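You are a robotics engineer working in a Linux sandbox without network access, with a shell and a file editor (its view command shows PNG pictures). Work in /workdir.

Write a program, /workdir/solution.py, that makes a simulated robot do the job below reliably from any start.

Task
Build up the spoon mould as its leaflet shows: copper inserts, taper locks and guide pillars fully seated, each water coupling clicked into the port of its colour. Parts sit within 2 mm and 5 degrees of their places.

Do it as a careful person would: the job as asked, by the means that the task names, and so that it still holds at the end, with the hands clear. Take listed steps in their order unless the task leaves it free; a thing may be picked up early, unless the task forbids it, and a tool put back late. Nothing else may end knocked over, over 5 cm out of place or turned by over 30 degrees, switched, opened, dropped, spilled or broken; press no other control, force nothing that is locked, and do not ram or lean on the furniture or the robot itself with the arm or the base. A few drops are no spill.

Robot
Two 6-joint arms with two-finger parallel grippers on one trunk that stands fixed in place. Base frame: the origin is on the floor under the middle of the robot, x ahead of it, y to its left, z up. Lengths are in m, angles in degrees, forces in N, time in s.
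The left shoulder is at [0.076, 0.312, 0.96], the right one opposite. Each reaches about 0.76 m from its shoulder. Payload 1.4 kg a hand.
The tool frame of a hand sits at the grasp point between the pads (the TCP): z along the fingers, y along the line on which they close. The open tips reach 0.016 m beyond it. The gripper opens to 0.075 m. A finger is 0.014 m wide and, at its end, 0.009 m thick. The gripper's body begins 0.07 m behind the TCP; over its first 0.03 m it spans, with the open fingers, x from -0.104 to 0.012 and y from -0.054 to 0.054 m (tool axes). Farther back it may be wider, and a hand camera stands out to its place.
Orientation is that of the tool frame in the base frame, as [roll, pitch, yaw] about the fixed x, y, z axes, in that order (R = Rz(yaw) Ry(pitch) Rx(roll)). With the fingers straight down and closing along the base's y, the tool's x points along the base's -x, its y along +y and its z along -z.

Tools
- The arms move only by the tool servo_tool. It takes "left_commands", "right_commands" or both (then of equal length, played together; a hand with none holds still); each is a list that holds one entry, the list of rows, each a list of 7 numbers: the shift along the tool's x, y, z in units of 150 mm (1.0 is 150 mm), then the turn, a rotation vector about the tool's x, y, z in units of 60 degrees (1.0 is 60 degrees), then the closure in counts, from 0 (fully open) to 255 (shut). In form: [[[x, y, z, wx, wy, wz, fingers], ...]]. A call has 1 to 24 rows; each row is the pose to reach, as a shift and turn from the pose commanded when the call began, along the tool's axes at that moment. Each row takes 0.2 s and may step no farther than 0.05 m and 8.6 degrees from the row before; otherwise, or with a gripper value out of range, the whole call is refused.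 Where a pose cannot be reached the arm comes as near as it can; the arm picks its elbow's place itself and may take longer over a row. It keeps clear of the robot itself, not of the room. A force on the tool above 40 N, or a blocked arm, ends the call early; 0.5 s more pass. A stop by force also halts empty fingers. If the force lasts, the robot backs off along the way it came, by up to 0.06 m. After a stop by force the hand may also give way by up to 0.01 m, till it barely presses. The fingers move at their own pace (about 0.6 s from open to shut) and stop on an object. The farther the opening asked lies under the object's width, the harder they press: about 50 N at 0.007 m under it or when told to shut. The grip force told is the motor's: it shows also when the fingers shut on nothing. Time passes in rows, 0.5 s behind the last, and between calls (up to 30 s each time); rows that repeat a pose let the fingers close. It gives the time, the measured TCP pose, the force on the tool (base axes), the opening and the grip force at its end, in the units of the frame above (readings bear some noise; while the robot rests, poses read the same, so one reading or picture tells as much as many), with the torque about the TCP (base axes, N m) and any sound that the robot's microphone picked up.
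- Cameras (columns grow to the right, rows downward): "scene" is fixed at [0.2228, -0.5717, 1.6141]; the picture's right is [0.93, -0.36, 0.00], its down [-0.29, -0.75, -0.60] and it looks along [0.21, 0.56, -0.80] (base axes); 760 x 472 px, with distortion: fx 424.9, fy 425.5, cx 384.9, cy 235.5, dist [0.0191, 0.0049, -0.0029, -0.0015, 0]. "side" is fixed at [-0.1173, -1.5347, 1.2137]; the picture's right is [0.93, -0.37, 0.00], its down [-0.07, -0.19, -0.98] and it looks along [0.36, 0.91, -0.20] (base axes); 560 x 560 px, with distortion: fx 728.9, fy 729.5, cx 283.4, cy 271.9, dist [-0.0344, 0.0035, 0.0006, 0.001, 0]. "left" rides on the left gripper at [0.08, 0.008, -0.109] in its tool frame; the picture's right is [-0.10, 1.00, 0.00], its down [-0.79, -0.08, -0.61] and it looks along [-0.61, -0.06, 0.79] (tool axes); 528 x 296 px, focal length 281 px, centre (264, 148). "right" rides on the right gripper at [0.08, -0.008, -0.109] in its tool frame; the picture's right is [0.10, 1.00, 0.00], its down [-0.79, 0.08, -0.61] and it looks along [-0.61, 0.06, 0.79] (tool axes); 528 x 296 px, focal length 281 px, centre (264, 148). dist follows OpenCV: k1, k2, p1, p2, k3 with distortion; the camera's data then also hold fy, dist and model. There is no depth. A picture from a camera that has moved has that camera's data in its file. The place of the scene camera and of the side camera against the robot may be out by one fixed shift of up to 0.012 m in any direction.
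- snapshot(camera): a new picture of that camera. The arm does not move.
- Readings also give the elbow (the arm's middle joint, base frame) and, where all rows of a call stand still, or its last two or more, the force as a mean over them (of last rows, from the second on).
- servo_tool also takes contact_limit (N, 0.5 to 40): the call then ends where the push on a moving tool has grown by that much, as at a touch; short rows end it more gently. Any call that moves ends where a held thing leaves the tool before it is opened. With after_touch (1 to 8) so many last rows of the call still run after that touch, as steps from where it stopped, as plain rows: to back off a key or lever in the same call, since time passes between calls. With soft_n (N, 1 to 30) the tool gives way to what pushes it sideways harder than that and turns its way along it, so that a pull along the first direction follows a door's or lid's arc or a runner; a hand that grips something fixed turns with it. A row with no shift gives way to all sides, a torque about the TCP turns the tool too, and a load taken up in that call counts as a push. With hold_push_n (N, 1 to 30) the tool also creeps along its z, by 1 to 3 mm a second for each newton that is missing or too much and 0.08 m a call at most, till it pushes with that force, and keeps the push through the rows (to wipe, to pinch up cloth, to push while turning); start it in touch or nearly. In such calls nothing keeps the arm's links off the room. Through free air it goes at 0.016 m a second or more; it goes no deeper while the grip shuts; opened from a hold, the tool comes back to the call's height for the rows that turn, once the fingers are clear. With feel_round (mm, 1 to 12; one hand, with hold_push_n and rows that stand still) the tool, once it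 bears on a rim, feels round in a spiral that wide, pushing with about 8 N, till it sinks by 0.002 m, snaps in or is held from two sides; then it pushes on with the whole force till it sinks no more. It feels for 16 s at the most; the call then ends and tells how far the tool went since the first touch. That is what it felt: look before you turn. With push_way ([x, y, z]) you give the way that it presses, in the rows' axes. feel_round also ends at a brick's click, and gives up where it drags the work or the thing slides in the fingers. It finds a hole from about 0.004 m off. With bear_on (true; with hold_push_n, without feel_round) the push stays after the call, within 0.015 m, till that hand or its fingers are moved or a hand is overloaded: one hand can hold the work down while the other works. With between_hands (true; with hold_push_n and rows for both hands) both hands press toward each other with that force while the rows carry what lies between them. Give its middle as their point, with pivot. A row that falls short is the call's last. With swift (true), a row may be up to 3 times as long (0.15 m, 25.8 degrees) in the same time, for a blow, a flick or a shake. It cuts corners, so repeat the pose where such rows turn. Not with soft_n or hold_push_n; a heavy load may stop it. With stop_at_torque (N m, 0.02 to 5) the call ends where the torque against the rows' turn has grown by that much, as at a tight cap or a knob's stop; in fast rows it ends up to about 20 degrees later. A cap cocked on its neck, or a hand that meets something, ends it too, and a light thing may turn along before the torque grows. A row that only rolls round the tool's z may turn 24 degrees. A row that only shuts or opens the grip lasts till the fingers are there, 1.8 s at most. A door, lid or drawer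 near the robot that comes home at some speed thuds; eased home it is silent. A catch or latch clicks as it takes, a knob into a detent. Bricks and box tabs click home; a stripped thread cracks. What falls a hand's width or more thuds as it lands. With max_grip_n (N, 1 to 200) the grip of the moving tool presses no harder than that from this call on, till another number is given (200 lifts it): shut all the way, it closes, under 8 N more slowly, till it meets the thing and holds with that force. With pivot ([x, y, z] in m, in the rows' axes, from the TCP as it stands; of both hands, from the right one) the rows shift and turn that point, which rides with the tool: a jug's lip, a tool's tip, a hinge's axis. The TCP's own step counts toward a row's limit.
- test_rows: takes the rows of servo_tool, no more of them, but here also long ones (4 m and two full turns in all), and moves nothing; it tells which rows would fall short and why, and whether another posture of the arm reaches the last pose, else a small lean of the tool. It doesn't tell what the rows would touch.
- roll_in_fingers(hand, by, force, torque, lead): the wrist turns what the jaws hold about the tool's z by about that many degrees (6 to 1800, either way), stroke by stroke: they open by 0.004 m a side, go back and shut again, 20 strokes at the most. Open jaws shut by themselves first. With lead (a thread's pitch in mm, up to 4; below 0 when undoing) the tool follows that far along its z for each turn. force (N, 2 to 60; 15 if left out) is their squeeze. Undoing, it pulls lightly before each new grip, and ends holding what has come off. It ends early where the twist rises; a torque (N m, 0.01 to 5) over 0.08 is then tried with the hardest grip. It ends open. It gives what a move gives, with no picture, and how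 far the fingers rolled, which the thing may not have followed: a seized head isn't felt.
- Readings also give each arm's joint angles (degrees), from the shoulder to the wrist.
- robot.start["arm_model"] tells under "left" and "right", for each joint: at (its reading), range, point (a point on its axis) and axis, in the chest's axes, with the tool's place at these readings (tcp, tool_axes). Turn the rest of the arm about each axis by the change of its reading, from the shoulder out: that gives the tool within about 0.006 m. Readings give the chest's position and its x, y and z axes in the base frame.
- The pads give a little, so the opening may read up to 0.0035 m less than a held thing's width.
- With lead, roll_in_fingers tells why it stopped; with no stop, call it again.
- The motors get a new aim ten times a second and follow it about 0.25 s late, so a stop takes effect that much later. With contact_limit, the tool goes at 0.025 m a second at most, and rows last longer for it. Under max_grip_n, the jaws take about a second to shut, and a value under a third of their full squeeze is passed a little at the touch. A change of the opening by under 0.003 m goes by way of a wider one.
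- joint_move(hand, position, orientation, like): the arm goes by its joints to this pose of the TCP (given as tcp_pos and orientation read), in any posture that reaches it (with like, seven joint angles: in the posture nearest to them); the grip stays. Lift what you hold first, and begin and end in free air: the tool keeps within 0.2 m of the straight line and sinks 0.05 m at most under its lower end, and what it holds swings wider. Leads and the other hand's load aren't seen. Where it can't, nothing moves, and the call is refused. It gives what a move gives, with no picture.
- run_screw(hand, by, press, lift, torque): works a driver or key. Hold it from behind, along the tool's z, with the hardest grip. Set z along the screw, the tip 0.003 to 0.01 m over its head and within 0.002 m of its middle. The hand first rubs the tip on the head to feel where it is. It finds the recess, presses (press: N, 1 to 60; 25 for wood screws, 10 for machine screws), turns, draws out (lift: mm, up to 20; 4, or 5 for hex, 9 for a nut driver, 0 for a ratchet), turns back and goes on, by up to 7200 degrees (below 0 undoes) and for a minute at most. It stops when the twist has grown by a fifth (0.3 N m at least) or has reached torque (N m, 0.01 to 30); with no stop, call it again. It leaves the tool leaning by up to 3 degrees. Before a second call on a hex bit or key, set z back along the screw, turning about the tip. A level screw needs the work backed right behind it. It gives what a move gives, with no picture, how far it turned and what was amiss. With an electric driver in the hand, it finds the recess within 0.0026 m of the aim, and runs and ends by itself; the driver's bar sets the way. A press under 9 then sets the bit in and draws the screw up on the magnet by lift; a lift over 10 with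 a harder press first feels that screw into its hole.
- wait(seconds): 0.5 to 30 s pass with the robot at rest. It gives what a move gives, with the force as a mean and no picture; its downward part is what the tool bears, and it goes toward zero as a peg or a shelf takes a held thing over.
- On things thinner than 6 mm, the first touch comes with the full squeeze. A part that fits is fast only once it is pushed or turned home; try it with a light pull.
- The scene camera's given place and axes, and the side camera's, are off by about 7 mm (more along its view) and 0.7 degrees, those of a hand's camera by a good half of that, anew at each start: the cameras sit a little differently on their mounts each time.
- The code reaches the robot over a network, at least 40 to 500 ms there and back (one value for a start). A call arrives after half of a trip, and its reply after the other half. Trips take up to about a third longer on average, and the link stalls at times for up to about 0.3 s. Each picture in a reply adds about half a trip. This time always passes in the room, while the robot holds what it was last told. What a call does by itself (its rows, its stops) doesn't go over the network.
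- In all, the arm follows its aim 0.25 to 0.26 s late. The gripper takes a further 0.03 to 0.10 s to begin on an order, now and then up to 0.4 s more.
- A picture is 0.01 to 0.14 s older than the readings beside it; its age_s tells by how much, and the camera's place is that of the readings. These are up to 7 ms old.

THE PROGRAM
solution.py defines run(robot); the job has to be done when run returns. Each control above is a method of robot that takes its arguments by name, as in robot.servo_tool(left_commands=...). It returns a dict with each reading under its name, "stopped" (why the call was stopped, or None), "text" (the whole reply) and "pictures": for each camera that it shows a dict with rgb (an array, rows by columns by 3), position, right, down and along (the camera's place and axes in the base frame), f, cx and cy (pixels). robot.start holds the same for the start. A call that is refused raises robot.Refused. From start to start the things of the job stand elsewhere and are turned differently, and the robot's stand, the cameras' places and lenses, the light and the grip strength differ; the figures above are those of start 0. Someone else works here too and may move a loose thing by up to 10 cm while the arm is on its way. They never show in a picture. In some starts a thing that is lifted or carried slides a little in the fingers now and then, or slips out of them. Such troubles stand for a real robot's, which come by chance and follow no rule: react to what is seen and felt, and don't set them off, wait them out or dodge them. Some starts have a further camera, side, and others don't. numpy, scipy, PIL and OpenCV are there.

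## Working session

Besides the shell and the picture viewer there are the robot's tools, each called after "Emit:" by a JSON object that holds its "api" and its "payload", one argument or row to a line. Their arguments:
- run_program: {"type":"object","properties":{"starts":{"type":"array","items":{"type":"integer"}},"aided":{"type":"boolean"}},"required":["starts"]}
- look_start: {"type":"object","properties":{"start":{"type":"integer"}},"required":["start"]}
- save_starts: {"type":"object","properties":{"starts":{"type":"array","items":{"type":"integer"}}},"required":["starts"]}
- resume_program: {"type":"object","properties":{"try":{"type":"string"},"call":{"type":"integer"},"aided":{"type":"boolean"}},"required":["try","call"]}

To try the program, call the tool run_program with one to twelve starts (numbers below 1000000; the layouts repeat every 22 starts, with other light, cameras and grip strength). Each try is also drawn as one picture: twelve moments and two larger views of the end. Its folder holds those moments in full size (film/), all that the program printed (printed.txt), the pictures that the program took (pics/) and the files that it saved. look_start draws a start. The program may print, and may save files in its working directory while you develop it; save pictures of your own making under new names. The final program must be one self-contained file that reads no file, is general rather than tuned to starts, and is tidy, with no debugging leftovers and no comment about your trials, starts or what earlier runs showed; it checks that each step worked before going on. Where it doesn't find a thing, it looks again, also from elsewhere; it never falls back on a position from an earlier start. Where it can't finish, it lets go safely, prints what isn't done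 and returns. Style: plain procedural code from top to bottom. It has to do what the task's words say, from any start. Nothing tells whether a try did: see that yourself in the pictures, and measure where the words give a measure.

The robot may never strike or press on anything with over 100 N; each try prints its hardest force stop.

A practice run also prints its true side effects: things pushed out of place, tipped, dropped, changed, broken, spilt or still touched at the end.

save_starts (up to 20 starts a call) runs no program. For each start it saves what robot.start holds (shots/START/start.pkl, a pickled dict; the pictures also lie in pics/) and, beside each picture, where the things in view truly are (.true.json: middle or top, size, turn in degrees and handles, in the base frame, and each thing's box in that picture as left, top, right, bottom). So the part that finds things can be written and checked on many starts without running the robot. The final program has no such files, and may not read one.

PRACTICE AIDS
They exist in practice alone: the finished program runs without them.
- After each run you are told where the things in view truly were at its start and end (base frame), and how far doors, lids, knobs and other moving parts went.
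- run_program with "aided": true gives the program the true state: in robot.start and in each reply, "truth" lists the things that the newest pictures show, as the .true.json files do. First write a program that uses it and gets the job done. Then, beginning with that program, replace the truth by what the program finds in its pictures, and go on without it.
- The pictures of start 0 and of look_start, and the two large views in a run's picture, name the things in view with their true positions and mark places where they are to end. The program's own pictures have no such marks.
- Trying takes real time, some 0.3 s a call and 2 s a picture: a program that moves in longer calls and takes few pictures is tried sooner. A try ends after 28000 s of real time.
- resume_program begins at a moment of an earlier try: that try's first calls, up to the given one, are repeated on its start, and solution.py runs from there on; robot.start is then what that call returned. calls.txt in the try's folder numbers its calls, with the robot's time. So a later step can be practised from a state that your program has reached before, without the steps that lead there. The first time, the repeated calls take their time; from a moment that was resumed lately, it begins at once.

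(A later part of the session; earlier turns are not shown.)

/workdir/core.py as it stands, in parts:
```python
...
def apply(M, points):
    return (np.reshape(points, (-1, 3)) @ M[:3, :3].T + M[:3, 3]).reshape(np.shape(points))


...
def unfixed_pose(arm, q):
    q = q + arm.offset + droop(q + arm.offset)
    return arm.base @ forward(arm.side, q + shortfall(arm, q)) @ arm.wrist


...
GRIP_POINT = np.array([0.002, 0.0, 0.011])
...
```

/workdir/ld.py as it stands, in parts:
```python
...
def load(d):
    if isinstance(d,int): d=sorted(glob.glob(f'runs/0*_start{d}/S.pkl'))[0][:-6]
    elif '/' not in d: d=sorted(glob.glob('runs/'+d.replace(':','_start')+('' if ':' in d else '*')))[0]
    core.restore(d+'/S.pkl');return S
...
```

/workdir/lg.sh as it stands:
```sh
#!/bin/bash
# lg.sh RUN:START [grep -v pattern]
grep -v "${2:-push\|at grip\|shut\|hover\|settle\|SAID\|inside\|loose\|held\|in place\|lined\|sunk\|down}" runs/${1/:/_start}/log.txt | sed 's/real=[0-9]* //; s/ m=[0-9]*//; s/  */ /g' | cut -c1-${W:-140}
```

Emit:
{"api": "run_program", "payload": {
  "starts": [264,265,266,267,268,274,301,304]
}}

```text
start 264: the program ran to its end; ended at 914 s after 446 calls; force stops 0; side effects: none; picture: runs/052_start264/film.png
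truly, at the start (base frame, m): cavity insert middle [0.721, 0.311, 0.752], turned 8.0 degrees; cavity insert middle [0.422, 0.098, 0.752], turned 101.0 degrees; cavity insert middle [0.421, -0.011, 0.752], turned 151.0 degrees; cavity insert middle [0.51, -0.257, 0.752], turned 62.0 degrees; guide pillar middle [0.379, -0.101, 0.778], turned -5.0 degrees; guide pillar middle [0.416, -0.16, 0.778], turned -19.0 degrees; guide pillar middle [0.45, -0.098, 0.778], turned -113.0 degrees; thick guide pillar middle [0.633, -0.253, 0.778], turned 47.0 degrees; taper lock middle [0.506, 0.264, 0.757], turned 145.0 degrees; taper lock middle [0.424, 0.268, 0.757], turned 79.0 degrees; blue water coupling middle [0.476, 0.203, 0.763], turned -105.0 degrees; red water coupling middle [0.657, 0.236, 0.763], turned -169.0 degrees; blue hose plug middle [0.396, -0.388, 0.747], turned 180.0 degrees; yellow hose plug middle [0.436, -0.388, 0.747], turned 180.0 degrees; blue hose plug middle [0.476, -0.388, 0.747], turned 180.0 degrees; yellow hose plug middle [0.516, -0.388, 0.747], turned 180.0 degrees
truly, at the end (base frame, m): cavity insert middle [0.544, 0.003, 0.779], turned -90.0 degrees; cavity insert middle [0.606, 0.097, 0.779], turned 90.0 degrees; cavity insert middle [0.606, 0.003, 0.779], turned -90.0 degrees; cavity insert middle [0.544, 0.097, 0.779], turned 90.0 degrees; guide pillar middle [0.641, 0.152, 0.792], turned 12.0 degrees; guide pillar middle [0.641, -0.052, 0.792], turned -33.0 degrees; guide pillar middle [0.509, 0.152, 0.792], turned -142.0 degrees; thick guide pillar middle [0.509, -0.052, 0.792], turned 61.0 degrees; taper lock middle [0.503, 0.05, 0.786], turned 115.0 degrees; taper lock middle [0.647, 0.05, 0.786], turned 124.0 degrees; blue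 water coupling middle [0.551, 0.198, 0.783], turned 150.0 degrees; red water coupling middle [0.599, 0.198, 0.783], turned 113.0 degrees; blue hose plug middle [0.396, -0.388, 0.747], turned 180.0 degrees; yellow hose plug middle [0.436, -0.388, 0.747], turned 180.0 degrees; blue hose plug middle [0.476, -0.388, 0.747], turned 180.0 degrees; yellow hose plug middle [0.516, -0.388, 0.747], turned 180.0 degrees

The mould is built up.
END [t=914 real=995 cpu=100 m=482 v=72]

start 265: the program ran to its end; ended at 865 s after 446 calls; force stops 0; side effects: none; picture: runs/052_start265/film.png
truly, at the start (base frame, m): cavity insert middle [0.331, 0.075, 0.752], turned -86.0 degrees; cavity insert middle [0.391, 0.099, 0.752], turned -87.0 degrees; cavity insert middle [0.345, -0.042, 0.752], turned -44.0 degrees; cavity insert middle [0.376, -0.304, 0.752], turned -140.0 degrees; guide pillar middle [0.64, -0.122, 0.778], turned -7.0 degrees; guide pillar middle [0.628, -0.063, 0.778], turned 83.0 degrees; guide pillar middle [0.653, -0.207, 0.778], turned -100.0 degrees; thick guide pillar middle [0.482, -0.336, 0.778], turned -18.0 degrees; taper lock middle [0.661, 0.275, 0.757], turned -157.0 degrees; taper lock middle [0.357, 0.167, 0.757], turned -21.0 degrees; blue water coupling middle [0.438, 0.233, 0.763], turned -129.0 degrees; red water coupling middle [0.383, 0.25, 0.763], turned -161.0 degrees; blue hose plug middle [0.346, -0.438, 0.747], turned 180.0 degrees; yellow hose plug middle [0.386, -0.438, 0.747], turned 180.0 degrees; blue hose plug middle [0.426, -0.438, 0.747], turned 180.0 degrees; yellow hose plug middle [0.466, -0.438, 0.747], turned 180.0 degrees
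truly, at the end (base frame, m): cavity insert middle [0.556, 0.047, 0.779], turned 90.0 degrees; cavity insert middle [0.494, -0.047, 0.779], turned -90.0 degrees; cavity insert middle [0.494, 0.047, 0.779], turned 90.0 degrees; cavity insert middle [0.556, -0.047, 0.779], turned -90.0 degrees; guide pillar middle [0.591, -0.102, 0.792], turned -37.0 degrees; guide pillar middle [0.459, 0.102, 0.792], turned -172.0 degrees; guide pillar middle [0.591, 0.102, 0.792], turned -68.0 degrees; thick guide pillar middle [0.459, -0.102, 0.792], turned -93.0 degrees; taper lock middle [0.453, 0.0, 0.786], turned -171.0 degrees; taper lock middle [0.597, 0.0, 0.786], turned -51.0 degrees; blue water coupling middle [0.501, 0.148, 0.783], turned 172.0 degrees; red water coupling middle [0.549, 0.148, 0.783], turned -102.0 degrees; blue hose plug middle [0.346, -0.438, 0.747], turned 180.0 degrees; yellow hose plug middle [0.386, -0.438, 0.747], turned 180.0 degrees; blue hose plug middle [0.426, -0.438, 0.747], turned 180.0 degrees; yellow hose plug middle [0.466, -0.438, 0.747], turned 180.0 degrees

The mould is built up.
END [t=865 real=942 cpu=101 m=483 v=73]

start 266: the program ran to its end; ended at 863 s after 433 calls; force stops 0; side effects: none; picture: runs/052_start266/film.png
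truly, at the start (base frame, m): cavity insert middle [0.369, 0.223, 0.752], turned -66.0 degrees; cavity insert middle [0.628, 0.189, 0.752], turned 168.0 degrees; cavity insert middle [0.351, -0.049, 0.752], turned 179.0 degrees; cavity insert middle [0.417, -0.161, 0.752], turned 138.0 degrees; guide pillar middle [0.391, -0.274, 0.778], turned -171.0 degrees; guide pillar middle [0.507, -0.178, 0.778], turned -108.0 degrees; guide pillar middle [0.63, -0.007, 0.778], turned 101.0 degrees; thick guide pillar middle [0.495, -0.321, 0.778], turned -66.0 degrees; taper lock middle [0.389, 0.136, 0.757], turned 94.0 degrees; taper lock middle [0.337, 0.05, 0.757], turned -130.0 degrees; blue water coupling middle [0.479, 0.282, 0.763], turned -163.0 degrees; red water coupling middle [0.441, 0.228, 0.763], turned -5.0 degrees; yellow hose plug middle [0.386, -0.438, 0.747], turned 180.0 degrees; blue hose plug middle [0.426, -0.438, 0.747], turned 180.0 degrees; yellow hose plug middle [0.466, -0.438, 0.747], turned 180.0 degrees
truly, at the end (base frame, m): cavity insert middle [0.556, -0.047, 0.779], turned -90.0 degrees; cavity insert middle [0.556, 0.047, 0.779], turned 90.0 degrees; cavity insert middle [0.494, 0.047, 0.779], turned 90.0 degrees; cavity insert middle [0.494, -0.047, 0.779], turned -90.0 degrees; guide pillar middle [0.591, -0.102, 0.792], turned -110.0 degrees; guide pillar middle [0.591, 0.102, 0.792], turned -136.0 degrees; guide pillar middle [0.459, 0.102, 0.792], turned 11.0 degrees; thick guide pillar middle [0.459, -0.102, 0.792], turned 114.0 degrees; taper lock middle [0.453, 0.0, 0.786], turned 49.0 degrees; taper lock middle [0.597, 0.0, 0.786], turned -25.0 degrees; blue water coupling middle [0.501, 0.148, 0.783], turned 62.0 degrees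; red water coupling middle [0.549, 0.148, 0.783], turned 40.0 degrees; blue hose plug middle [0.346, -0.438, 0.747], turned 180.0 degrees; yellow hose plug middle [0.386, -0.438, 0.747], turned 180.0 degrees; blue hose plug middle [0.426, -0.438, 0.747], turned 180.0 degrees; yellow hose plug middle [0.466, -0.438, 0.747], turned 180.0 degrees

The mould is built up.
END [t=862 real=981 cpu=114 m=483 v=74]

start 267: the program ran to its end; ended at 946 s after 475 calls; force stops 1, the hardest at 40 N; side effects: none; picture: runs/052_start267/film.png
truly, at the start (base frame, m): cavity insert middle [0.413, 0.17, 0.752], turned 13.0 degrees; cavity insert middle [0.408, 0.016, 0.752], turned 137.0 degrees; cavity insert middle [0.401, -0.076, 0.752], turned 49.0 degrees; cavity insert middle [0.474, -0.302, 0.752], turned 136.0 degrees; guide pillar middle [0.431, -0.146, 0.778], turned 35.0 degrees; guide pillar middle [0.584, -0.317, 0.778], turned 70.0 degrees; guide pillar middle [0.69, 0.036, 0.778], turned -55.0 degrees; thick guide pillar middle [0.673, -0.173, 0.778], turned -85.0 degrees; taper lock middle [0.382, 0.25, 0.757], turned -43.0 degrees; taper lock middle [0.544, 0.277, 0.757], turned -113.0 degrees; blue water coupling middle [0.748, 0.255, 0.763], turned 130.0 degrees; red water coupling middle [0.543, 0.224, 0.763], turned -155.0 degrees; blue hose plug middle [0.396, -0.438, 0.747], turned 180.0 degrees; yellow hose plug middle [0.436, -0.438, 0.747], turned 180.0 degrees; blue hose plug middle [0.476, -0.438, 0.747], turned 180.0 degrees; yellow hose plug middle [0.516, -0.438, 0.747], turned 180.0 degrees
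truly, at the end (base frame, m): cavity insert middle [0.606, -0.047, 0.779], turned -90.0 degrees; cavity insert middle [0.606, 0.047, 0.779], turned 90.0 degrees; cavity insert middle [0.544, 0.047, 0.779], turned 89.0 degrees; cavity insert middle [0.544, -0.047, 0.779], turned -90.0 degrees; guide pillar middle [0.509, 0.102, 0.792], turned -107.0 degrees; guide pillar middle [0.641, -0.102, 0.792], turned 124.0 degrees; guide pillar middle [0.641, 0.102, 0.792], turned -86.0 degrees; thick guide pillar middle [0.509, -0.102, 0.792], turned -159.0 degrees; taper lock middle [0.647, 0.0, 0.786], turned -120.0 degrees; taper lock middle [0.503, 0.0, 0.786], turned -114.0 degrees; blue water coupling middle [0.551, 0.148, 0.783], turned 57.0 degrees; red water coupling middle [0.599, 0.148, 0.783], turned 160.0 degrees; blue hose plug middle [0.396, -0.438, 0.747], turned 180.0 degrees; yellow hose plug middle [0.436, -0.438, 0.747], turned 180.0 degrees; blue hose plug middle [0.476, -0.438, 0.747], turned 180.0 degrees; yellow hose plug middle [0.516, -0.438, 0.747], turned 180.0 degrees
the force on the tool  / the held thing left th / the held thing left th
The mould is built up.
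END [t=946 real=1149 cpu=188 m=512 v=85]

start 268: the program ran to its end; ended at 883 s after 440 calls; force stops 0; side effects: none; picture: runs/052_start268/film.png
truly, at the start (base frame, m): cavity insert middle [0.403, 0.105, 0.752], turned -15.0 degrees; cavity insert middle [0.501, 0.299, 0.752], turned -92.0 degrees; cavity insert middle [0.428, -0.025, 0.752], turned -14.0 degrees; cavity insert middle [0.528, -0.265, 0.752], turned 102.0 degrees; guide pillar middle [0.398, -0.224, 0.778], turned 177.0 degrees; guide pillar middle [0.473, 0.111, 0.778], turned 67.0 degrees; guide pillar middle [0.602, -0.111, 0.778], turned -74.0 degrees; thick guide pillar middle [0.394, -0.103, 0.778], turned 51.0 degrees; taper lock middle [0.4, 0.177, 0.757], turned -97.0 degrees; taper lock middle [0.58, 0.331, 0.757], turned -127.0 degrees; blue water coupling middle [0.416, 0.241, 0.763], turned 103.0 degrees; red water coupling middle [0.679, 0.157, 0.763], turned -163.0 degrees; blue hose plug middle [0.396, -0.388, 0.747], turned 180.0 degrees; yellow hose plug middle [0.436, -0.388, 0.747], turned 180.0 degrees; blue hose plug middle [0.476, -0.388, 0.747], turned 180.0 degrees; yellow hose plug middle [0.516, -0.388, 0.747], turned 180.0 degrees
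truly, at the end (base frame, m): cavity insert middle [0.544, 0.097, 0.779], turned 90.0 degrees; cavity insert middle [0.606, 0.003, 0.779], turned -90.0 degrees; cavity insert middle [0.606, 0.097, 0.779], turned 90.0 degrees; cavity insert middle [0.544, 0.003, 0.779], turned -90.0 degrees; guide pillar middle [0.641, 0.152, 0.792], turned -139.0 degrees; guide pillar middle [0.509, 0.152, 0.792], turned -39.0 degrees; guide pillar middle [0.641, -0.052, 0.792], turned -44.0 degrees; thick guide pillar middle [0.509, -0.052, 0.792], turned 21.0 degrees; taper lock middle [0.647, 0.05, 0.786], turned -127.0 degrees; taper lock middle [0.503, 0.05, 0.786], turned 159.0 degrees; blue water coupling middle [0.551, 0.198, 0.784], turned 118.0 degrees; red water coupling middle [0.599, 0.198, 0.783], turned 121.0 degrees; blue hose plug middle [0.396, -0.388, 0.747], turned 180.0 degrees; yellow hose plug middle [0.436, -0.388, 0.747], turned 180.0 degrees; blue hose plug middle [0.476, -0.388, 0.747], turned 180.0 degrees; yellow hose plug middle [0.516, -0.388, 0.747], turned 180.0 degrees

The mould is built up.
END [t=883 real=1007 cpu=120 m=483 v=74]

start 274: the program ran to its end; ended at 1235 s after 616 calls; force stops 0; side effects: none; picture: runs/052_start274/film.png
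truly, at the start (base frame, m): cavity insert middle [0.451, 0.003, 0.752], turned -102.0 degrees; cavity insert middle [0.373, 0.277, 0.752], turned 55.0 degrees; cavity insert middle [0.526, -0.262, 0.752], turned 60.0 degrees; cavity insert middle [0.418, -0.124, 0.752], turned 62.0 degrees; guide pillar middle [0.723, -0.197, 0.778], turned 50.0 degrees; guide pillar middle [0.704, -0.153, 0.778], turned 96.0 degrees; guide pillar middle [0.459, -0.259, 0.778], turned -76.0 degrees; thick guide pillar middle [0.689, -0.097, 0.778], turned 20.0 degrees; taper lock middle [0.523, 0.341, 0.757], turned 114.0 degrees; taper lock middle [0.436, 0.207, 0.757], turned -14.0 degrees; blue water coupling middle [0.689, 0.047, 0.763], turned -138.0 degrees; red water coupling middle [0.487, 0.283, 0.763], turned 139.0 degrees; blue hose plug middle [0.396, -0.388, 0.747], turned 180.0 degrees; yellow hose plug middle [0.436, -0.388, 0.747], turned 180.0 degrees; blue hose plug middle [0.476, -0.388, 0.747], turned 180.0 degrees; yellow hose plug middle [0.516, -0.388, 0.747], turned 180.0 degrees
truly, at the end (base frame, m): cavity insert middle [0.606, 0.003, 0.779], turned -90.0 degrees; cavity insert middle [0.544, 0.097, 0.779], turned 90.0 degrees; cavity insert middle [0.544, 0.003, 0.779], turned -90.0 degrees; cavity insert middle [0.606, 0.097, 0.779], turned 90.0 degrees; guide pillar middle [0.509, 0.152, 0.792], turned 66.0 degrees; guide pillar middle [0.641, 0.152, 0.792], turned -171.0 degrees; guide pillar middle [0.641, -0.052, 0.792], turned -1.0 degrees; thick guide pillar middle [0.509, -0.052, 0.792], turned -9.0 degrees; taper lock middle [0.503, 0.05, 0.786], turned 69.0 degrees; taper lock middle [0.647, 0.05, 0.786], turned -44.0 degrees; blue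 water coupling middle [0.551, 0.199, 0.783], turned 54.0 degrees; red water coupling middle [0.599, 0.198, 0.783], turned 71.0 degrees; blue hose plug middle [0.396, -0.388, 0.747], turned 180.0 degrees; yellow hose plug middle [0.436, -0.388, 0.747], turned 180.0 degrees; blue hose plug middle [0.476, -0.388, 0.747], turned 180.0 degrees; yellow hose plug middle [0.516, -0.388, 0.747], turned 180.0 degrees
the held thing left th
The mould is built up.
END [t=1235 real=1405 cpu=259 m=499 v=108]

start 301: the program ran to its end; ended at 2239 s after 939 calls; force stops 0; side effects: none; picture: runs/052_start301/film.png
truly, at the start (base frame, m): cavity insert middle [0.379, 0.028, 0.752], turned -152.0 degrees; cavity insert middle [0.489, 0.118, 0.752], turned -23.0 degrees; cavity insert middle [0.282, -0.105, 0.752], turned -31.0 degrees; cavity insert middle [0.322, -0.032, 0.752], turned 134.0 degrees; guide pillar middle [0.491, -0.282, 0.778], turned 53.0 degrees; guide pillar middle [0.424, -0.352, 0.778], turned 77.0 degrees; guide pillar middle [0.452, -0.002, 0.778], turned -70.0 degrees; thick guide pillar middle [0.403, -0.484, 0.778], turned -2.0 degrees; taper lock middle [0.57, 0.031, 0.757], turned 78.0 degrees; taper lock middle [0.74, -0.073, 0.757], turned -119.0 degrees; blue water coupling middle [0.647, -0.078, 0.763], turned 101.0 degrees; red water coupling middle [0.535, 0.073, 0.763], turned 57.0 degrees; mould leaflet middle [0.622, -0.336, 0.873], turned -135.0 degrees
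truly, at the end (base frame, m): cavity insert middle [0.43, -0.214, 0.779], turned -135.0 degrees; cavity insert middle [0.387, -0.171, 0.779], turned -135.0 degrees; cavity insert middle [0.453, -0.104, 0.779], turned 45.0 degrees; cavity insert middle [0.497, -0.148, 0.779], turned 45.0 degrees; guide pillar middle [0.561, -0.134, 0.792], turned 173.0 degrees; guide pillar middle [0.417, -0.278, 0.792], turned 74.0 degrees; guide pillar middle [0.467, -0.041, 0.792], turned -55.0 degrees; thick guide pillar middle [0.323, -0.185, 0.792], turned 162.0 degrees; taper lock middle [0.493, -0.21, 0.786], turned 62.0 degrees; taper lock middle [0.391, -0.108, 0.786], turned 18.0 degrees; blue water coupling middle [0.53, -0.037, 0.783], turned 38.0 degrees; red water coupling middle [0.563, -0.071, 0.783], turned 45.0 degrees; mould leaflet middle [0.623, -0.337, 0.873], turned -136.0 degrees
the held thing left th / the arm was blocked; t
The mould is built up.
END [t=2239 real=2612 cpu=702 m=545 v=181]

start 304: the program ran to its end; ended at 1037 s after 539 calls; force stops 0; side effects: none; picture: runs/052_start304/film.png
truly, at the start (base frame, m): cavity insert middle [0.484, 0.281, 0.752], turned -8.0 degrees; cavity insert middle [0.42, -0.006, 0.752], turned -53.0 degrees; cavity insert middle [0.409, -0.155, 0.752], turned -154.0 degrees; cavity insert middle [0.42, -0.085, 0.752], turned 6.0 degrees; guide pillar middle [0.526, -0.296, 0.778], turned -5.0 degrees; guide pillar middle [0.622, -0.138, 0.778], turned 171.0 degrees; guide pillar middle [0.691, 0.007, 0.778], turned -87.0 degrees; thick guide pillar middle [0.489, -0.216, 0.778], turned -76.0 degrees; taper lock middle [0.79, 0.302, 0.757], turned -151.0 degrees; taper lock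 middle [0.497, 0.344, 0.757], turned 39.0 degrees; blue water coupling middle [0.408, 0.285, 0.763], turned -110.0 degrees; red water coupling middle [0.476, 0.181, 0.763], turned 33.0 degrees; blue hose plug middle [0.396, -0.388, 0.747], turned 180.0 degrees; yellow hose plug middle [0.436, -0.388, 0.747], turned 180.0 degrees; blue hose plug middle [0.476, -0.388, 0.747], turned 180.0 degrees; yellow hose plug middle [0.516, -0.388, 0.747], turned 180.0 degrees
truly, at the end (base frame, m): cavity insert middle [0.544, 0.097, 0.779], turned 90.0 degrees; cavity insert middle [0.544, 0.003, 0.779], turned -90.0 degrees; cavity insert middle [0.606, 0.003, 0.779], turned -90.0 degrees; cavity insert middle [0.606, 0.097, 0.779], turned 90.0 degrees; guide pillar middle [0.641, -0.052, 0.792], turned -5.0 degrees; guide pillar middle [0.509, 0.152, 0.792], turned -130.0 degrees; guide pillar middle [0.641, 0.152, 0.792], turned -117.0 degrees; thick guide pillar middle [0.509, -0.052, 0.792], turned -46.0 degrees; taper lock middle [0.503, 0.05, 0.786], turned -110.0 degrees; taper lock middle [0.647, 0.05, 0.786], turned -34.0 degrees; blue water coupling middle [0.551, 0.198, 0.784], turned -109.0 degrees; red water coupling middle [0.599, 0.198, 0.784], turned 18.0 degrees; blue hose plug middle [0.396, -0.388, 0.747], turned 180.0 degrees; yellow hose plug middle [0.436, -0.388, 0.747], turned 180.0 degrees; blue hose plug middle [0.476, -0.388, 0.747], turned 180.0 degrees; yellow hose plug middle [0.516, -0.388, 0.747], turned 180.0 degrees
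the fingers did not cl
The mould is built up.
END [t=1037 real=1285 cpu=241 m=483 v=90]
```

```bash
cd /workdir; W=200 ./lg.sh 052:267 zzz | grep -v "^ stock\|^ claim\|^ lined" | grep -B8 -A5 "^Trying" | head -50; echo ======; W=200 ./lg.sh 052:304 zzz | grep -v "^ stock\|^ claim\|^ lined" | grep -B14 -A16 "^Trying" | head -50
```

```text
 shut 0.0616
 hover [ 4.8 2.8 21.2] True [ 0.2 0. -0. -0.6 -1. 0.5]
 held 1.0 70 [ 0.1 -0.1 -0.1 -1. -0.2 1.6] 0.99 70 [ 0.3 -0.2 -0.2 -1.1 -0.1 1.8]
 settle [0.7, 1.0, 0.7] down [-0.2 0.3 -1.7] lean 0.4 depth 6
 push 2 [-0.6 0.1 -1.9] [3.5, 1.4, -1.3]
 held 0.92 48 [ 0. 0.1 -0.1 -0.2 0. 0.2] 0.53 92 [ 0.2 -26.8 -0.3 11.9 -0.3 -0.2]
 inside [-0.3 -0.6 -7.1] True
 SAID 259.3 stopped in row 1 (right hand): the force on the tool passed its limit at 40 N (the readings are from after the stop); the commanded pose is now the measured one
Trying again: the right arm was stopped: stopped in row 1 (right hand): the force on the tool passed its limit at 40 N (the readings are from after the stop); the commanded pose is now the measured on
MOVE insert [ 31. -47.] -> [ 31. -47.] right 11.1 (0, (90, 37.5, 24.3, 0), [0, 0], 8.4, 1.7) [t=264 cpu=52 v=25]
 loose 0.27 0.59 104 0.71 [ 0.4 -0.3 -0.2] [True]
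 in place 0.93 98 rise -0.0 lean 0.3 [ 0. -0.3] [True]
MOVE insert [-173.9 -75.5] -> [-31. 47.] left 0.8 (0, (180, 35.0, 24.3, 0), [0, 0], 0.1, 0.7) [t=270 cpu=53 v=27]
 loose 0.11 0.12 116 0.0 [ 0. -0. 0.] [False]
--
 push 13 [-0.6 -1.2 -2.6] [-0.9, 0.3, 16.7]
 in place 0.74 80 rise -0.2 lean 0.1 [0.2 0. ] [True]
MOVE pillar [-143.7 -145.5] -> [ 66. 102.] left 0.5 (0, (0, 40.0, 45, 0), [0, 0], 0.0, 0.5) [t=560 cpu=80 v=54]
 loose 0.81 0.81 71 0.81 [-0.1 -1. -0.9] [False]
 sunk [ 0.7 -0.4 1.5] [-0. -0.2 0.1 -0.2 0.1 0.1]
 at grip [ 0.9 -0.5 1.5]
 shut 0.0146
 SAID 582.9 stopped in row 20 (left hand): the held thing left the tool; the commanded pose is now the measured one
Trying again: the left arm was stopped: stopped in row 20 (left hand): the held thing left the tool; the commanded pose is now the measured one
 examine pillar merit 0.49 views 3 colour 0.76 at [ 40.8 162.3 9. ] lean 136 [0.48, 0.22]
 examine pillar merit 0.83 views 4 colour 0.81 at [-25.8 5.8 21.6] lean 94 [0.83, 0.68]
MOVE pillar [114.7 36.2] -> [ 66. 102.] left 4.6 (0, (0, 55.0, 54, 0), [0, 0], 3.7, 0.9) [t=675 cpu=155 v=61]
 loose 0.75 0.75 57 0.97 [ 0.3 -0.1 0. ] [True]
 sunk [1.1 0.6 0.7] [-0.1 0.1 -0.3 0.1 0. 0.3]
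--
 inside [ 1.7 -1.7 -26. ] False
 in place 0.89 46 rise 0.0 lean 0.0 [0.1 0. ] [True]
MOVE pillar [ 8.8 -315.7] -> [ 66. -102.] right 0.5 (0, (0, 40.0, 45, 0), [0, 0], 0.0, 0.5) [t=722 cpu=160 v=65]
 loose 0.8 0.8 76 0.77 [ 0.6 -0.9 0.4] [False]
 sunk [-0.4 -0.4 0.3] [-0.1 -0.4 0.6 -0.5 -0.2 -0.1]
 at grip [-0.5 -0.4 -0.2]
 shut 0.0147
 SAID 747.3 stopped in row 9 (right hand): the held thing left the tool; the commanded pose is now the measured one
Trying again: the right arm was stopped: stopped in row 9 (right hand): the held thing left the tool; the commanded pose is now the measured one
MOVE pillar [ 8. -315.4] -> [ 66. -102.] right 1.5 (0, (0, 40.0, 45, 0), [0, 0], 0.0, 0.5) [t=761 cpu=167 v=68]
 loose 0.63 0.7 70 0.82 [-0. 0.5 0.1] [False]
 sunk [ 0.8 -0.2 0.6] [-0. 0. -0.1 0. 0.1 0.4]
 at grip [ 0.4 -0.3 -0.2]
 shut 0.0148
======
 settle [0.5] down [-0.1 -0.2 -2. ] lean 0.5 depth 11
 push 2 [ 1.3 -0.2 -4. ] [3.4, -1.6, 1.9]
 push 3 [ 0.4 -1.7 4.3] [3.2, -1.6, 1.2]
 push 7 [-0.7 -2.3 2.2] [-1.6, 0.6, 2.1]
 held 0.75 35 [ 0. 0. -0. 0.5 0.1 -0.7] 0.62 40 [ 0.1 8.8 -0.1 -0.6 -0.2 2.7]
 inside [ 0.3 0.3 -5.9] True
 in place 0.98 55 rise 0.2 lean 0.0 [-0. -0.1] [True]
MOVE lock [216. 252.] -> [-72. 0.] left 13.3 (0, (0, 62.5, 33, 2.5), [0, 0], 12.3, 1.1) [t=437 cpu=154 v=45]
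 loose 0.92 0.9 51 0.84 [-0.3 -2.3 -1.1] [False]
 sunk [-1.9 0. -3.5] [ 0. -0.3 1. -0.3 0.1 0. ]
 at grip [-1.9 0. -3.5]
 sunk [-0.8 0.7 -0.2] [-0. -0.5 1. -0.4 0.1 0. ]
 at grip [-0.8 0.7 -0.2]
 shut 0.0
Trying again: the fingers did not close on the part
MOVE lock [216. 252.1] -> [151. 252.1] left -18.4 ('shove', array([ -85.5, -265.1]), 50, -15, 20, 20.8, 0.0) [t=468 cpu=178 v=46]
 loose 0.3 0.81 46 0.77 [ 2. 2.4 -1.4] [False]
 sunk [ 0.5 0.6 -0.4] [-0.1 -0.2 0.5 -0.6 -0.2 -0.3]
 at grip [ 0.6 0.7 -0.4]
 shut 0.0188
 behind [2.6 2.9 0.2] [ -4.6 79.9 39.3 -14.8 71.6 -7.6]
 shoved [-71.6 -1. -2.7] [-73. 0. 0.] [11.6, 0.3, -6.9]
MOVE thick [ -85.5 -265.1] -> [-190. -315.] left 5.0 (1, 'held', [0, 0], 0.0, 4.0) [t=532 cpu=189 v=48]
 hover [ 1. -6.3 18.3] False [ 0. 0. 0. -0.7 -0. -0.6]
 held 0.84 73 [ 0.1 -0. -0.1 -0.6 0. 2.7] 0.79 75 [ 0.2 2.4 -0.2 -1.6 0.1 3.6]
 down [ 0.2 -1.4 1.2] 0.4291667655576761 0.0
 down [ 0.1 -1. -0.7]
 loose 0.81 0.75 39 0.94 [-1.1 1.4 -2.6] [False]
MOVE lock [163.8 231.3] -> [-72. 0.] left 6.1 (0, (0, 52.5, 18.5, 0), [0, 0], 4.5, 1.6) [t=576 cpu=196 v=52]
 loose 0.98 0.98 82 0.81 [ 0.6 -0.2 -0.8] [False]
 sunk [ 7.3 0.3 17.9] [-0. -1.6 0.6 -1.5 -0.1 0.3]
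```

```bash
cd /workdir && W=170 ./lg.sh 052:301 zzz | grep "^MOVE\|^Trying\|SAID\|examine\|shoved\|behind\|gap" | cut -c1-165
```

```text
MOVE insert [-173.7 5.2] -> [31. 47.] right 0.0 (0, (0, 20.0, 24.3, 0), [0, 0], 0.0, 0.0) [t=106 cpu=52 v=17]
MOVE insert [-176.3 87.8] -> [ 31. -47.] right 0.0 (0, (180, 20.0, 24.3, 0), [0, 0], 0.0, 0.0) [t=183 cpu=57 v=22]
MOVE insert [-150.4 -74.7] -> [-31. 47.] right 0.6 (0, (0, 5.0, 24.3, 0), [0, 0], 0.2, 0.4) [t=232 cpu=61 v=27]
MOVE insert [-162.3 229.1] -> [-31. -47.] left 2.3 (0, (90, 25.0, 24.3, 0), [0, 0], 1.0, 1.3) [t=273 cpu=64 v=32]
MOVE lock [-43.7 225. ] -> [72. 0.] left 2.1 (0, (0, 45.0, 18.5, 0), [0, 0], 0.1, 2.0) [t=343 cpu=69 v=37]
MOVE lock [150.5 272.2] -> [159.6 238.4] left 3.2 ('shove', array([-103.3, 118. ]), 30, 0, 40, 3.9, 1.0) [t=397 cpu=90 v=41]
 behind [-2.1 2.1 -1.8] [ 26.6 75.6 49.5 -18.8 88. -1.2]
 shoved [ 9.8 -35.4 -1.7] [ 11.1 -41.5 0. ] [10.1, -5.5, -5.8]
MOVE pillar [-103.6 118.1] -> [-190. -70.] left 5.0 (1, 'held', [0, 0], 0.0, 4.0) [t=447 cpu=97 v=43]
MOVE lock [157.9 244.6] -> [101.6 277.1] right -2.3 ('shove', array([-187.6, -71.3]), 40, -15, 20, 8.1, 1.0) [t=479 cpu=120 v=47]
 behind [-2.1 1.7 -4.6] [ 17.4 71. 49. 6. 103.1 8.3]
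 shoved [-60.4 33.9 -1. ] [-63.2 36.5 0. ] [-15.8, -8.4, 1.1]
MOVE pillar [-187.6 -71.3] -> [-190. -70.] right 5.0 (1, 'held', [0, 0], 0.0, 4.0) [t=540 cpu=129 v=49]
MOVE lock [117.5 280.5] -> [117.5 215.5] left -13.3 ('shove', array([-191.4, -69.4]), 50, -15, 20, 15.4, 0.0) [t=577 cpu=160 v=53]
 behind [-2.9 0.9 -3.7] [ 21.2 77.2 44.4 -13.9 70.1 -8.2]
 shoved [ -4.2 -66.2 -4.3] [ -0. -73. 0.] [13.7, -5.2, -5.4]
MOVE pillar [-188.6 -71.2] -> [-190. -70.] left 5.0 (1, 'held', [0, 0], 0.0, 4.0) [t=642 cpu=168 v=55]
 examine lock merit 0.86 views 4 colour 0.67 at [133.9 235. -23.1] lean 0 [0.78]
MOVE lock [133.9 235. ] -> [117.1 172.2] left -19.2 ('shove', array([-190.5, -69.1]), 40, -15, 30, 24.3, 0.0) [t=693 cpu=206 v=61]
 behind [-0.6 -0.4 -2.9] [ 25.2 79. 41.7 -13.3 70. -7.9]
 shoved [-20.4 -63.6 -2.8] [-18.9 -70.5 0. ] [12.9, -6.6, -6.0]
MOVE pillar [-191.2 -68.6] -> [-190. -70.] left 5.0 (1, 'held', [0, 0], 0.0, 4.0) [t=758 cpu=214 v=63]
MOVE lock [139.6 183.6] -> [-72. 0.] right 11.2 (0, (0, 45.0, 33, 2.5), [0, 0], 10.6, 0.6) [t=790 cpu=220 v=67]
 SAID 825.9 stopped in row 4 (right hand): the held thing left the tool; the commanded pose is now the measured one
Trying again: the right arm was stopped: stopped in row 4 (right hand): the held thing left the tool; the commanded pose is now the measured one
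 examine lock merit 0.71 views 4 colour 0.81 at [114.5 243.9 -28. ] lean 93 [0.67, 0.54]
MOVE lock [100.2 234.2] -> [117. 171.4] left -8.3 ('shove', array([-190. , -71.3]), 60, -15, 10, 9.5, 0.0) [t=873 cpu=263 v=72]
 behind [-1.3 0.2 -0. ] [ 24. 71.8 55.1 -20. 70. -8.1]
 shoved [ 16.8 -66.3 -2.6] [ 18.9 -70.5 0. ] [9.8, -4.8, -5.3]
MOVE pillar [-191.1 -70.9] -> [-190. -70.] left 5.0 (1, 'held', [0, 0], 0.0, 4.0) [t=951 cpu=270 v=74]
 examine lock merit 0.59 views 4 colour 0.89 at [143.4 199. -28. ] lean 95 [0.59, 0.57]
 examine lock merit 0.47 views 6 colour 0.77 at [132.1 192.5 -25.8] lean 114 [0.47, 0.43]
 gap? red [-98.1 229.8] [4 4] 0.91 45
MOVE lock [128.2 190.9] -> [111.4 128.2] right -15.1 ('shove', array([ 123.5, -149.1]), 60, -15, 0, 24.0, 1.0) [t=1057 cpu=338 v=84]
 behind [-0.2 1.9 -0. ] [ 19.9 74. 41.7 10. 106.4 9.9]
 shoved [-20.8 -68.4 -5.8] [-18.9 -70.5 0. ] [9.9, 5.3, -5.4]
MOVE pillar [ 123.8 -149.1] -> [-190. 105.] right 5.0 (1, 'held', [0, 0], 0.0, 4.0) [t=1126 cpu=345 v=86]
 examine lock merit 0.87 views 4 colour 0.74 at [145.4 147.3 -27.8] lean 94 [0.85, 0.65]
MOVE lock [141.4 130.5] -> [141.4 65.5] right -8.1 ('shove', array([-192.2, -70. ]), 40, 0, 5, 8.5, 0.0) [t=1176 cpu=376 v=92]
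 behind [1. 1.1 0.2] [15. 66.3 48.3 24.5 91. 1.6]
 shoved [ -0.3 -69.8 -2.4] [ -0. -73. 0.] [11.4, 3.1, -3.1]
MOVE pillar [-192.2 -70.1] -> [-190. -70.] right 5.0 (1, 'held', [0, 0], 0.0, 4.0) [t=1242 cpu=384 v=94]
 examine lock merit 0.63 views 4 colour 0.37 at [142.6 89.5 -26.9] lean 95 [0.63, 0.6]
MOVE lock [139.3 72.6] -> [139.3 7.6] right -9.4 ('shove', array([-188.3, 104.1]), 50, -30, 0, 9.4, 0.0) [t=1293 cpu=422 v=100]
 behind [ 0.3 -0.4 -1.7] [ 18.4 55.5 71.1 15.2 117.8 27.2]
 shoved [ -0.7 -69.8 -0.4] [ -0. -73. 0.] [9.1, 3.7, -3.9]
MOVE pillar [-187.8 104.7] -> [-190. 0.] right 4.0 (1, 'held', [0, 0], 0.0, 4.0) [t=1352 cpu=429 v=102]
 examine lock merit 0.58 views 4 colour 0.74 at [144.3 12.5 -22.8] lean 0 [0.44]
MOVE red [-98.1 229.8] -> [ 24. 147.8] right 2.7 (0, (0, 40.0, 29, 0), [0, 0], 2.0, 0.7) [t=1439 cpu=478 v=112]
 SAID 1497.5 heard: snap
MOVE blue [ 88.3 201.7] -> [-24. 147.8] right 4.3 (0, (0, 55.0, 29, 0), [0, 0], 3.2, 1.1) [t=1503 cpu=480 v=115]
 SAID 1541.8 heard: snap | stopped in row 7 (right hand): the arm was blocked; the commanded pose is now the measured one
Trying again: the right arm was stopped: stopped in row 7 (right hand): the arm was blocked; the commanded pose is now the measured one
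MOVE pillar [121.7 -52.7] -> [ 66. 102.] right 0.1 (0, (0, 25.0, 45, 0), [0, 0], 0.0, 0.1) [t=1551 cpu=485 v=118]
MOVE pillar [-191.2 1. ] -> [ 66. -102.] right 0.0 (0, (0, -20.0, 45, 0), [0, 0], 0.0, 0.0) [t=1607 cpu=491 v=123]
MOVE pillar [ 70.7 -95. ] -> [ 66. -102.] right 1.8 (0, 'held', [0, 0], 0.0, 0.8) [t=1659 cpu=494 v=126]
MOVE pillar [-189.8 -68.6] -> [-66. 102.] right 0.0 (0, (0, -20.0, 45, 0), [0, 0], 0.0, 0.0) [t=1701 cpu=498 v=131]
MOVE thick [ 201.7 -256.8] -> [ -66. -102.] right 0.2 (0, (0, -15.0, 45, 0), [0, 0], 0.1, 0.1) [t=1757 cpu=501 v=136]
MOVE lock [144.3 12.5] -> [-72. -0.] right 1.1 (0, (0, 30.0, 18.5, 0), [0, 0], 0.1, 1.0) [t=1838 cpu=515 v=145]
 examine lock merit 0.43 views 4 colour 0.30 at [145.2 28.7 -26.5] lean 88 [0.42, 0.39]
 examine lock merit 0.51 views 8 colour 0.27 at [144.5 29.1 -25.9] lean 92 [0.51, 0.45]
 examine lock merit 0.61 views 8 colour 0.34 at [144.5 29.1 -25.9] lean 91 [0.6, 0.47]
MOVE lock [147.4 12.1] -> [-190. -17.2] right 11.9 (1, 'ends', [0, 0], 6.1, 5.7) [t=2075 cpu=679 v=166]
 examine lock merit 0.87 views 4 colour 0.74 at [-206.9 0.3 -26.2] lean 94 [0.86, 0.65]
MOVE lock [-206.4 -16.9] -> [-72. 0.] left 2.1 (0, (0, 60.0, 18.5, 0), [0, 0], 0.3, 1.7) [t=2147 cpu=691 v=173]
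```

```bash
cd /workdir && cat > t110.py <<'E'
from ld import *
def show(run,t0,t1):
    S=load(run);L=[l for l in S.log if l[0]=='drive']
    for l in L:
        if t0<l[5]<t1:
            a=S.arms[l[1]=='right']
            print(round(l[5],1),l[1][0],'aim',np.round(l[2],1),'aim-q',np.round(l[2]-l[3],2),'F',l[4],'tcp',np.round(apply(unfixed_pose(a,l[3]),GRIP_POINT)*1000,1))
    print()
show('052:267',252,265)
show('052:304',585,625)
show('052:301',1534,1548)
E
python t110.py;  W=200 ./lg.sh 052:304 zzz | grep -A22 "^MOVE lock .163.8"
```

```text
252.3 r aim [ 27.9  59.9  58.1  23.7 106.9  21. ] aim-q [-0.06  0.56 -1.13 -2.62  0.72  0.01] F [-2.8, -1.6, -1.4] tcp [ 28.2 -48.   23.3]
253.3 r aim [ 27.9  57.5  60.3  20.9 108.1  22.1] aim-q [ 0.01 -1.81  0.54 -4.72  1.78  0.93] F [4.4, 2.9, -3.1] tcp [ 28.9 -48.7  22.6]
255.4 r aim [ 27.9  58.3  60.8  22.2 107.7  22.1] aim-q [ 0.01 -0.87 -0.2  -2.11  1.27  0.49] F [3.5, 1.4, -1.3] tcp [ 28.1 -49.2  18.5]
256.5 r aim [ 28.   59.3  60.9  24.4 106.3  21.6] aim-q [-0.02 -0.05  0.16 -0.23 -0.09  0.01] F [-0.2, -0.5, -0.6] tcp [ 27.3 -48.1  17.9]
258.0 r aim [ 28.   59.3  60.9  24.5 106.3  21.6] aim-q [-0.04 -0.03  0.06 -0.07 -0.11 -0.02] F [-1.2, -1.0, -0.9] tcp [ 27.1 -48.   17.9]
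259.3 r aim [ 28.   59.3  60.9  24.5 106.3  21.6] aim-q [ 0.17  0.29 -0.08 -0.47 -0.92  0.24] F [2.3, 1.6, 1.2] tcp [ 27.7 -53.2  19.9]
261.8 r aim [ 27.8  59.   61.   24.9 107.2  21.4] aim-q [ 0.08 -0.06  0.09 -0.04 -0.01 -0.02] F [1.3, 1.1, 0.7] tcp [ 28.1 -53.9  19.7]
262.6 r aim [ 27.8  59.   61.   24.9 107.2  21.4] aim-q [ 0.09 -0.04  0.03  0.03  0.05  0.08] F [-0.8, 0.4, 0.5] tcp [ 28.1 -53.9  19.6]
263.9 r aim [ 27.8  54.3  55.6  32.9 107.2  21.3] aim-q [ 0.09 -1.64 -0.94  1.49 -0.01  0.03] F [-2.0, -1.6, -3.3] tcp [ 31.4 -52.2  65.8]

588.8 l aim [ -3.8  70.2  51.6   6.6  61.9 -24. ] aim-q [ 0.3   1.63  0.73 -1.62 -1.2  -0.5 ] F [3.4, 0.6, 1.9] tcp [159.5 234.5  10. ]
589.5 l aim [ -3.8  70.2  51.6   6.6  61.9 -24. ] aim-q [ 0.32  1.71  0.26 -1.12 -1.16 -0.5 ] F [-0.8, -0.5, 2.0] tcp [159.3 234.6   9. ]
593.3 l aim [ -3.5  71.4  49.3   7.6  64.8 -22.4] aim-q [ 0.4   2.29 -0.4  -0.75  1.22  0.53] F [-2.1, 0.7, 2.6] tcp [162.9 233.4  11.3]
595.9 l aim [ -3.3  71.5  49.2   7.4  64.8 -22.4] aim-q [ 0.48  1.64  1.26 -2.03  1.25  0.93] F [0.3, 1.1, 3.3] tcp [164.8 232.1  12.2]
598.4 l aim [ -3.2  71.5  49.2   7.5  64.7 -22.4] aim-q [ 0.32  1.56  1.13 -1.33  0.83  0.61] F [2.1, 1.1, 2.9] tcp [166.1 230.4  11.7]
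601.0 l aim [ -3.2  71.4  49.3   7.6  64.7 -22.4] aim-q [ 0.31  1.99 -0.4  -1.26  1.11  0.85] F [-3.5, 0.5, 2.2] tcp [160.1 229.2   6.5]
603.6 l aim [ -3.2  71.4  49.2   7.5  64.7 -22.4] aim-q [ 0.4   2.05  0.2  -1.02  1.19  0.72] F [-1.1, 1.1, 3.2] tcp [164.6 230.4  13.1]
605.4 l aim [ -3.2  75.3  49.7   3.1  64.7 -22.4] aim-q [ 0.38  3.29  0.31 -0.31  1.17  0.31] F [-10.2, 0.6, 6.4] tcp [171.2 230.2  -6. ]
606.6 l aim [ -3.8  71.5  49.2   3.3  63.4 -22.7] aim-q [ 0.01 -0.36  0.34 -0.49 -0.14 -0.03] F [7.3, 0.4, -0.6] tcp [172.7 232.5  -2. ]
608.6 l aim [ -3.8  67.   47.   10.8  63.4 -23.8] aim-q [ 0.06 -2.9  -0.43  0.82  0.03 -0.46] F [-0.7, 0.1, -4.2] tcp [164.9 232.4  14. ]
611.0 l aim [ -3.5  71.4  49.3   7.6  64.8 -22.4] aim-q [ 0.26  1.7   0.39 -1.36  1.1   0.85] F [-5.6, 0.2, 3.1] tcp [162.7 232.3   8.4]
613.6 l aim [ -3.4  71.3  49.2   7.6  64.7 -22.4] aim-q [ 0.37  1.86  0.99 -1.64  1.33  0.69] F [2.4, 1.5, 2.1] tcp [165.5 231.2  16. ]
616.3 l aim [ -3.3  71.4  49.3   7.6  64.7 -22.4] aim-q [ 0.45  1.77  0.95 -1.37  1.46  0.73] F [-0.1, 1.1, 2.6] tcp [165.3 231.3  13.7]
618.9 l aim [ -3.3  71.4  49.3   7.6  64.7 -22.4] aim-q [ 0.39  1.92  1.1  -1.69  0.9   0.73] F [1.6, 0.5, 3.2] tcp [165.3 231.9  14.6]
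621.5 l aim [ -3.3  71.5  49.3   7.6  64.7 -22.4] aim-q [ 0.45  1.81  1.09 -1.55  1.25  0.65] F [-3.6, 0.2, 2.8] tcp [164.8 231.   13.2]
623.2 l aim [ -3.3  76.2  49.9   3.7  64.7 -22.6] aim-q [ 0.45  2.28  0.44 -1.28  1.21  0.35] F [0.9, 1.2, 4.2] tcp [159.5 230.9 -31.6]
624.2 l aim [ -3.9  73.4  49.3   4.9  63.3 -23. ] aim-q [-0.02  0.04 -0.76  0.19 -0.16 -0.08] F [-0.8, 0.6, -0.4] tcp [159.6 232.7 -28.7]

1535.8 r aim [ 35.5  47.4 100.6  -9.7 117.3  23.6] aim-q [-0.01  2.14  1.39 -0.12 -0.81  0.73] F [-3.0, -1.0, 6.4] tcp [-25.1 147.5  15.4]
1537.1 r aim [ 35.5  47.5 100.2 -12.4 116.8  21.6] aim-q [-0.13  2.28  0.7  -2.26 -1.23 -0.86] F [-2.6, -0.1, 8.0] tcp [-26.1 147.9  15.4]
1539.2 r aim [ 35.5  50.6 102.1  -5.4 114.7  21.6] aim-q [ 0.03  4.65  1.97  6.27 -3.21 -0.32] F [-2.6, -1.7, 12.4] tcp [-25.4 146.6   9.3]
1541.8 r aim [ 35.5  52.5 103.3  -1.1 113.3  21.6] aim-q [ 0.03  5.9   3.16 11.64 -4.76 -0.67] F [-0.7, 0.0, 1.8] tcp [-25.1 147.8   6.2]
1544.2 r aim [ 35.6  46.6 100.1 -12.7 118.2  22.3] aim-q [ 0.02  0.01  0.01 -0.    0.03 -0.04] F [-0.1, 0.4, 0.9] tcp [-25.  148.1   6.7]
1545.6 r aim [ 35.6  46.6 100.1 -12.7 118.2  22.3] aim-q [ 0.02  0.01  0.01 -0.    0.03 -0.04] F [0.2, 0.1, 0.2] tcp [-25.  148.1   6.7]
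1546.9 r aim [ 35.5  38.7  97.7  -4.6 118.   22.2] aim-q [-0.06 -1.24 -1.08  1.96  0.01 -0.02] F [-0.2, -1.6, -2.6] tcp [-25.2 153.8  59.3]

MOVE lock [163.8 231.3] -> [-72. 0.] left 6.1 (0, (0, 52.5, 18.5, 0), [0, 0], 4.5, 1.6) [t=576 cpu=196 v=52]
 loose 0.98 0.98 82 0.81 [ 0.6 -0.2 -0.8] [False]
 lined [-1. 3.4 -0.3] [-0.3 -0.6 1.3 -0.9 -0.1 0.1] [ 1 1 1 -1 1 1]
 lined [0.9 2.1 0.7] [-0.2 0.2 -0.4 0.2 -0.1 -0.3] [ 1 1 1 -1 1 1]
 lined [2.1 0.5 0.1] [ 0. 0.2 -0.3 -0.5 0.3 0. ] [ 1 1 1 -1 1 1]
 lined [-3.7 -0.8 -5.1] [ 0. -0.3 1.4 -0.4 -0. -0.2] [ 1 1 1 -1 1 1]
 lined [0.7 0.4 1.5] [-0.1 -0.4 0.7 -0.7 -0.1 -0.1] [ 1 1 1 -1 1 1]
 sunk [ 7.3 0.3 17.9] [-0. -1.6 0.6 -1.5 -0.1 0.3]
 at grip [ 8. 0.3 19.5]
 lined [-1.2 2.4 -3.1] [-0.2 0. 0.6 -0.3 0. -0.2] [ 1 1 1 -1 1 1]
 lined [1.6 1.2 4.4] [-0.2 -0.3 -0.1 -0.1 -0.2 -0. ] [ 1 1 1 -1 1 1]
 lined [1.4 1.3 2.1] [-0.2 -0.1 -0. -0.3 -0.3 -0.1] [ 1 1 1 -1 1 1]
 lined [1.3 1.9 3. ] [-0.1 -0.2 -0.1 0. 0.2 -0.1] [ 1 1 1 -1 1 1]
 lined [0.9 1. 1.6] [-0.1 -0. -0.1 -0.1 -0.2 0. ] [ 1 1 1 -1 1 1]
 sunk [-4.4 0.9 -7.7] [-0.1 0.3 0.6 0.1 -0.1 0. ]
 at grip [-5. 0.9 -7.3]
 lined [1.6 1.7 2.5] [-0.2 -0.4 0.7 -1. -0.1 -0. ] [ 1 1 1 -1 1 1]
 lined [-0.8 1.1 -0.8] [-0.1 -0.2 0.5 -0.2 -0.2 -0.3] [ 1 1 1 -1 1 1]
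 sunk [-8.8 1. -9.7] [-0.1 -0.3 1.8 0.4 0. -0.1]
 at grip [-8.8 1.1 -9.7]
 lined [0.8 1.5 1.4] [-0.1 -0.3 0.6 -0.7 -0.1 -0.1] [ 1 1 1 -1 1 1]
 lined [-2.9 1.1 -4.8] [-0.1 0.1 0.6 0.1 0.1 -0. ] [ 1 1 1 -1 1 1]
 lined [1.2 1.3 0.5] [-0.1 0.2 -0.4 0. -0.2 -0.3] [ 1 1 1 -1 1 1]
```

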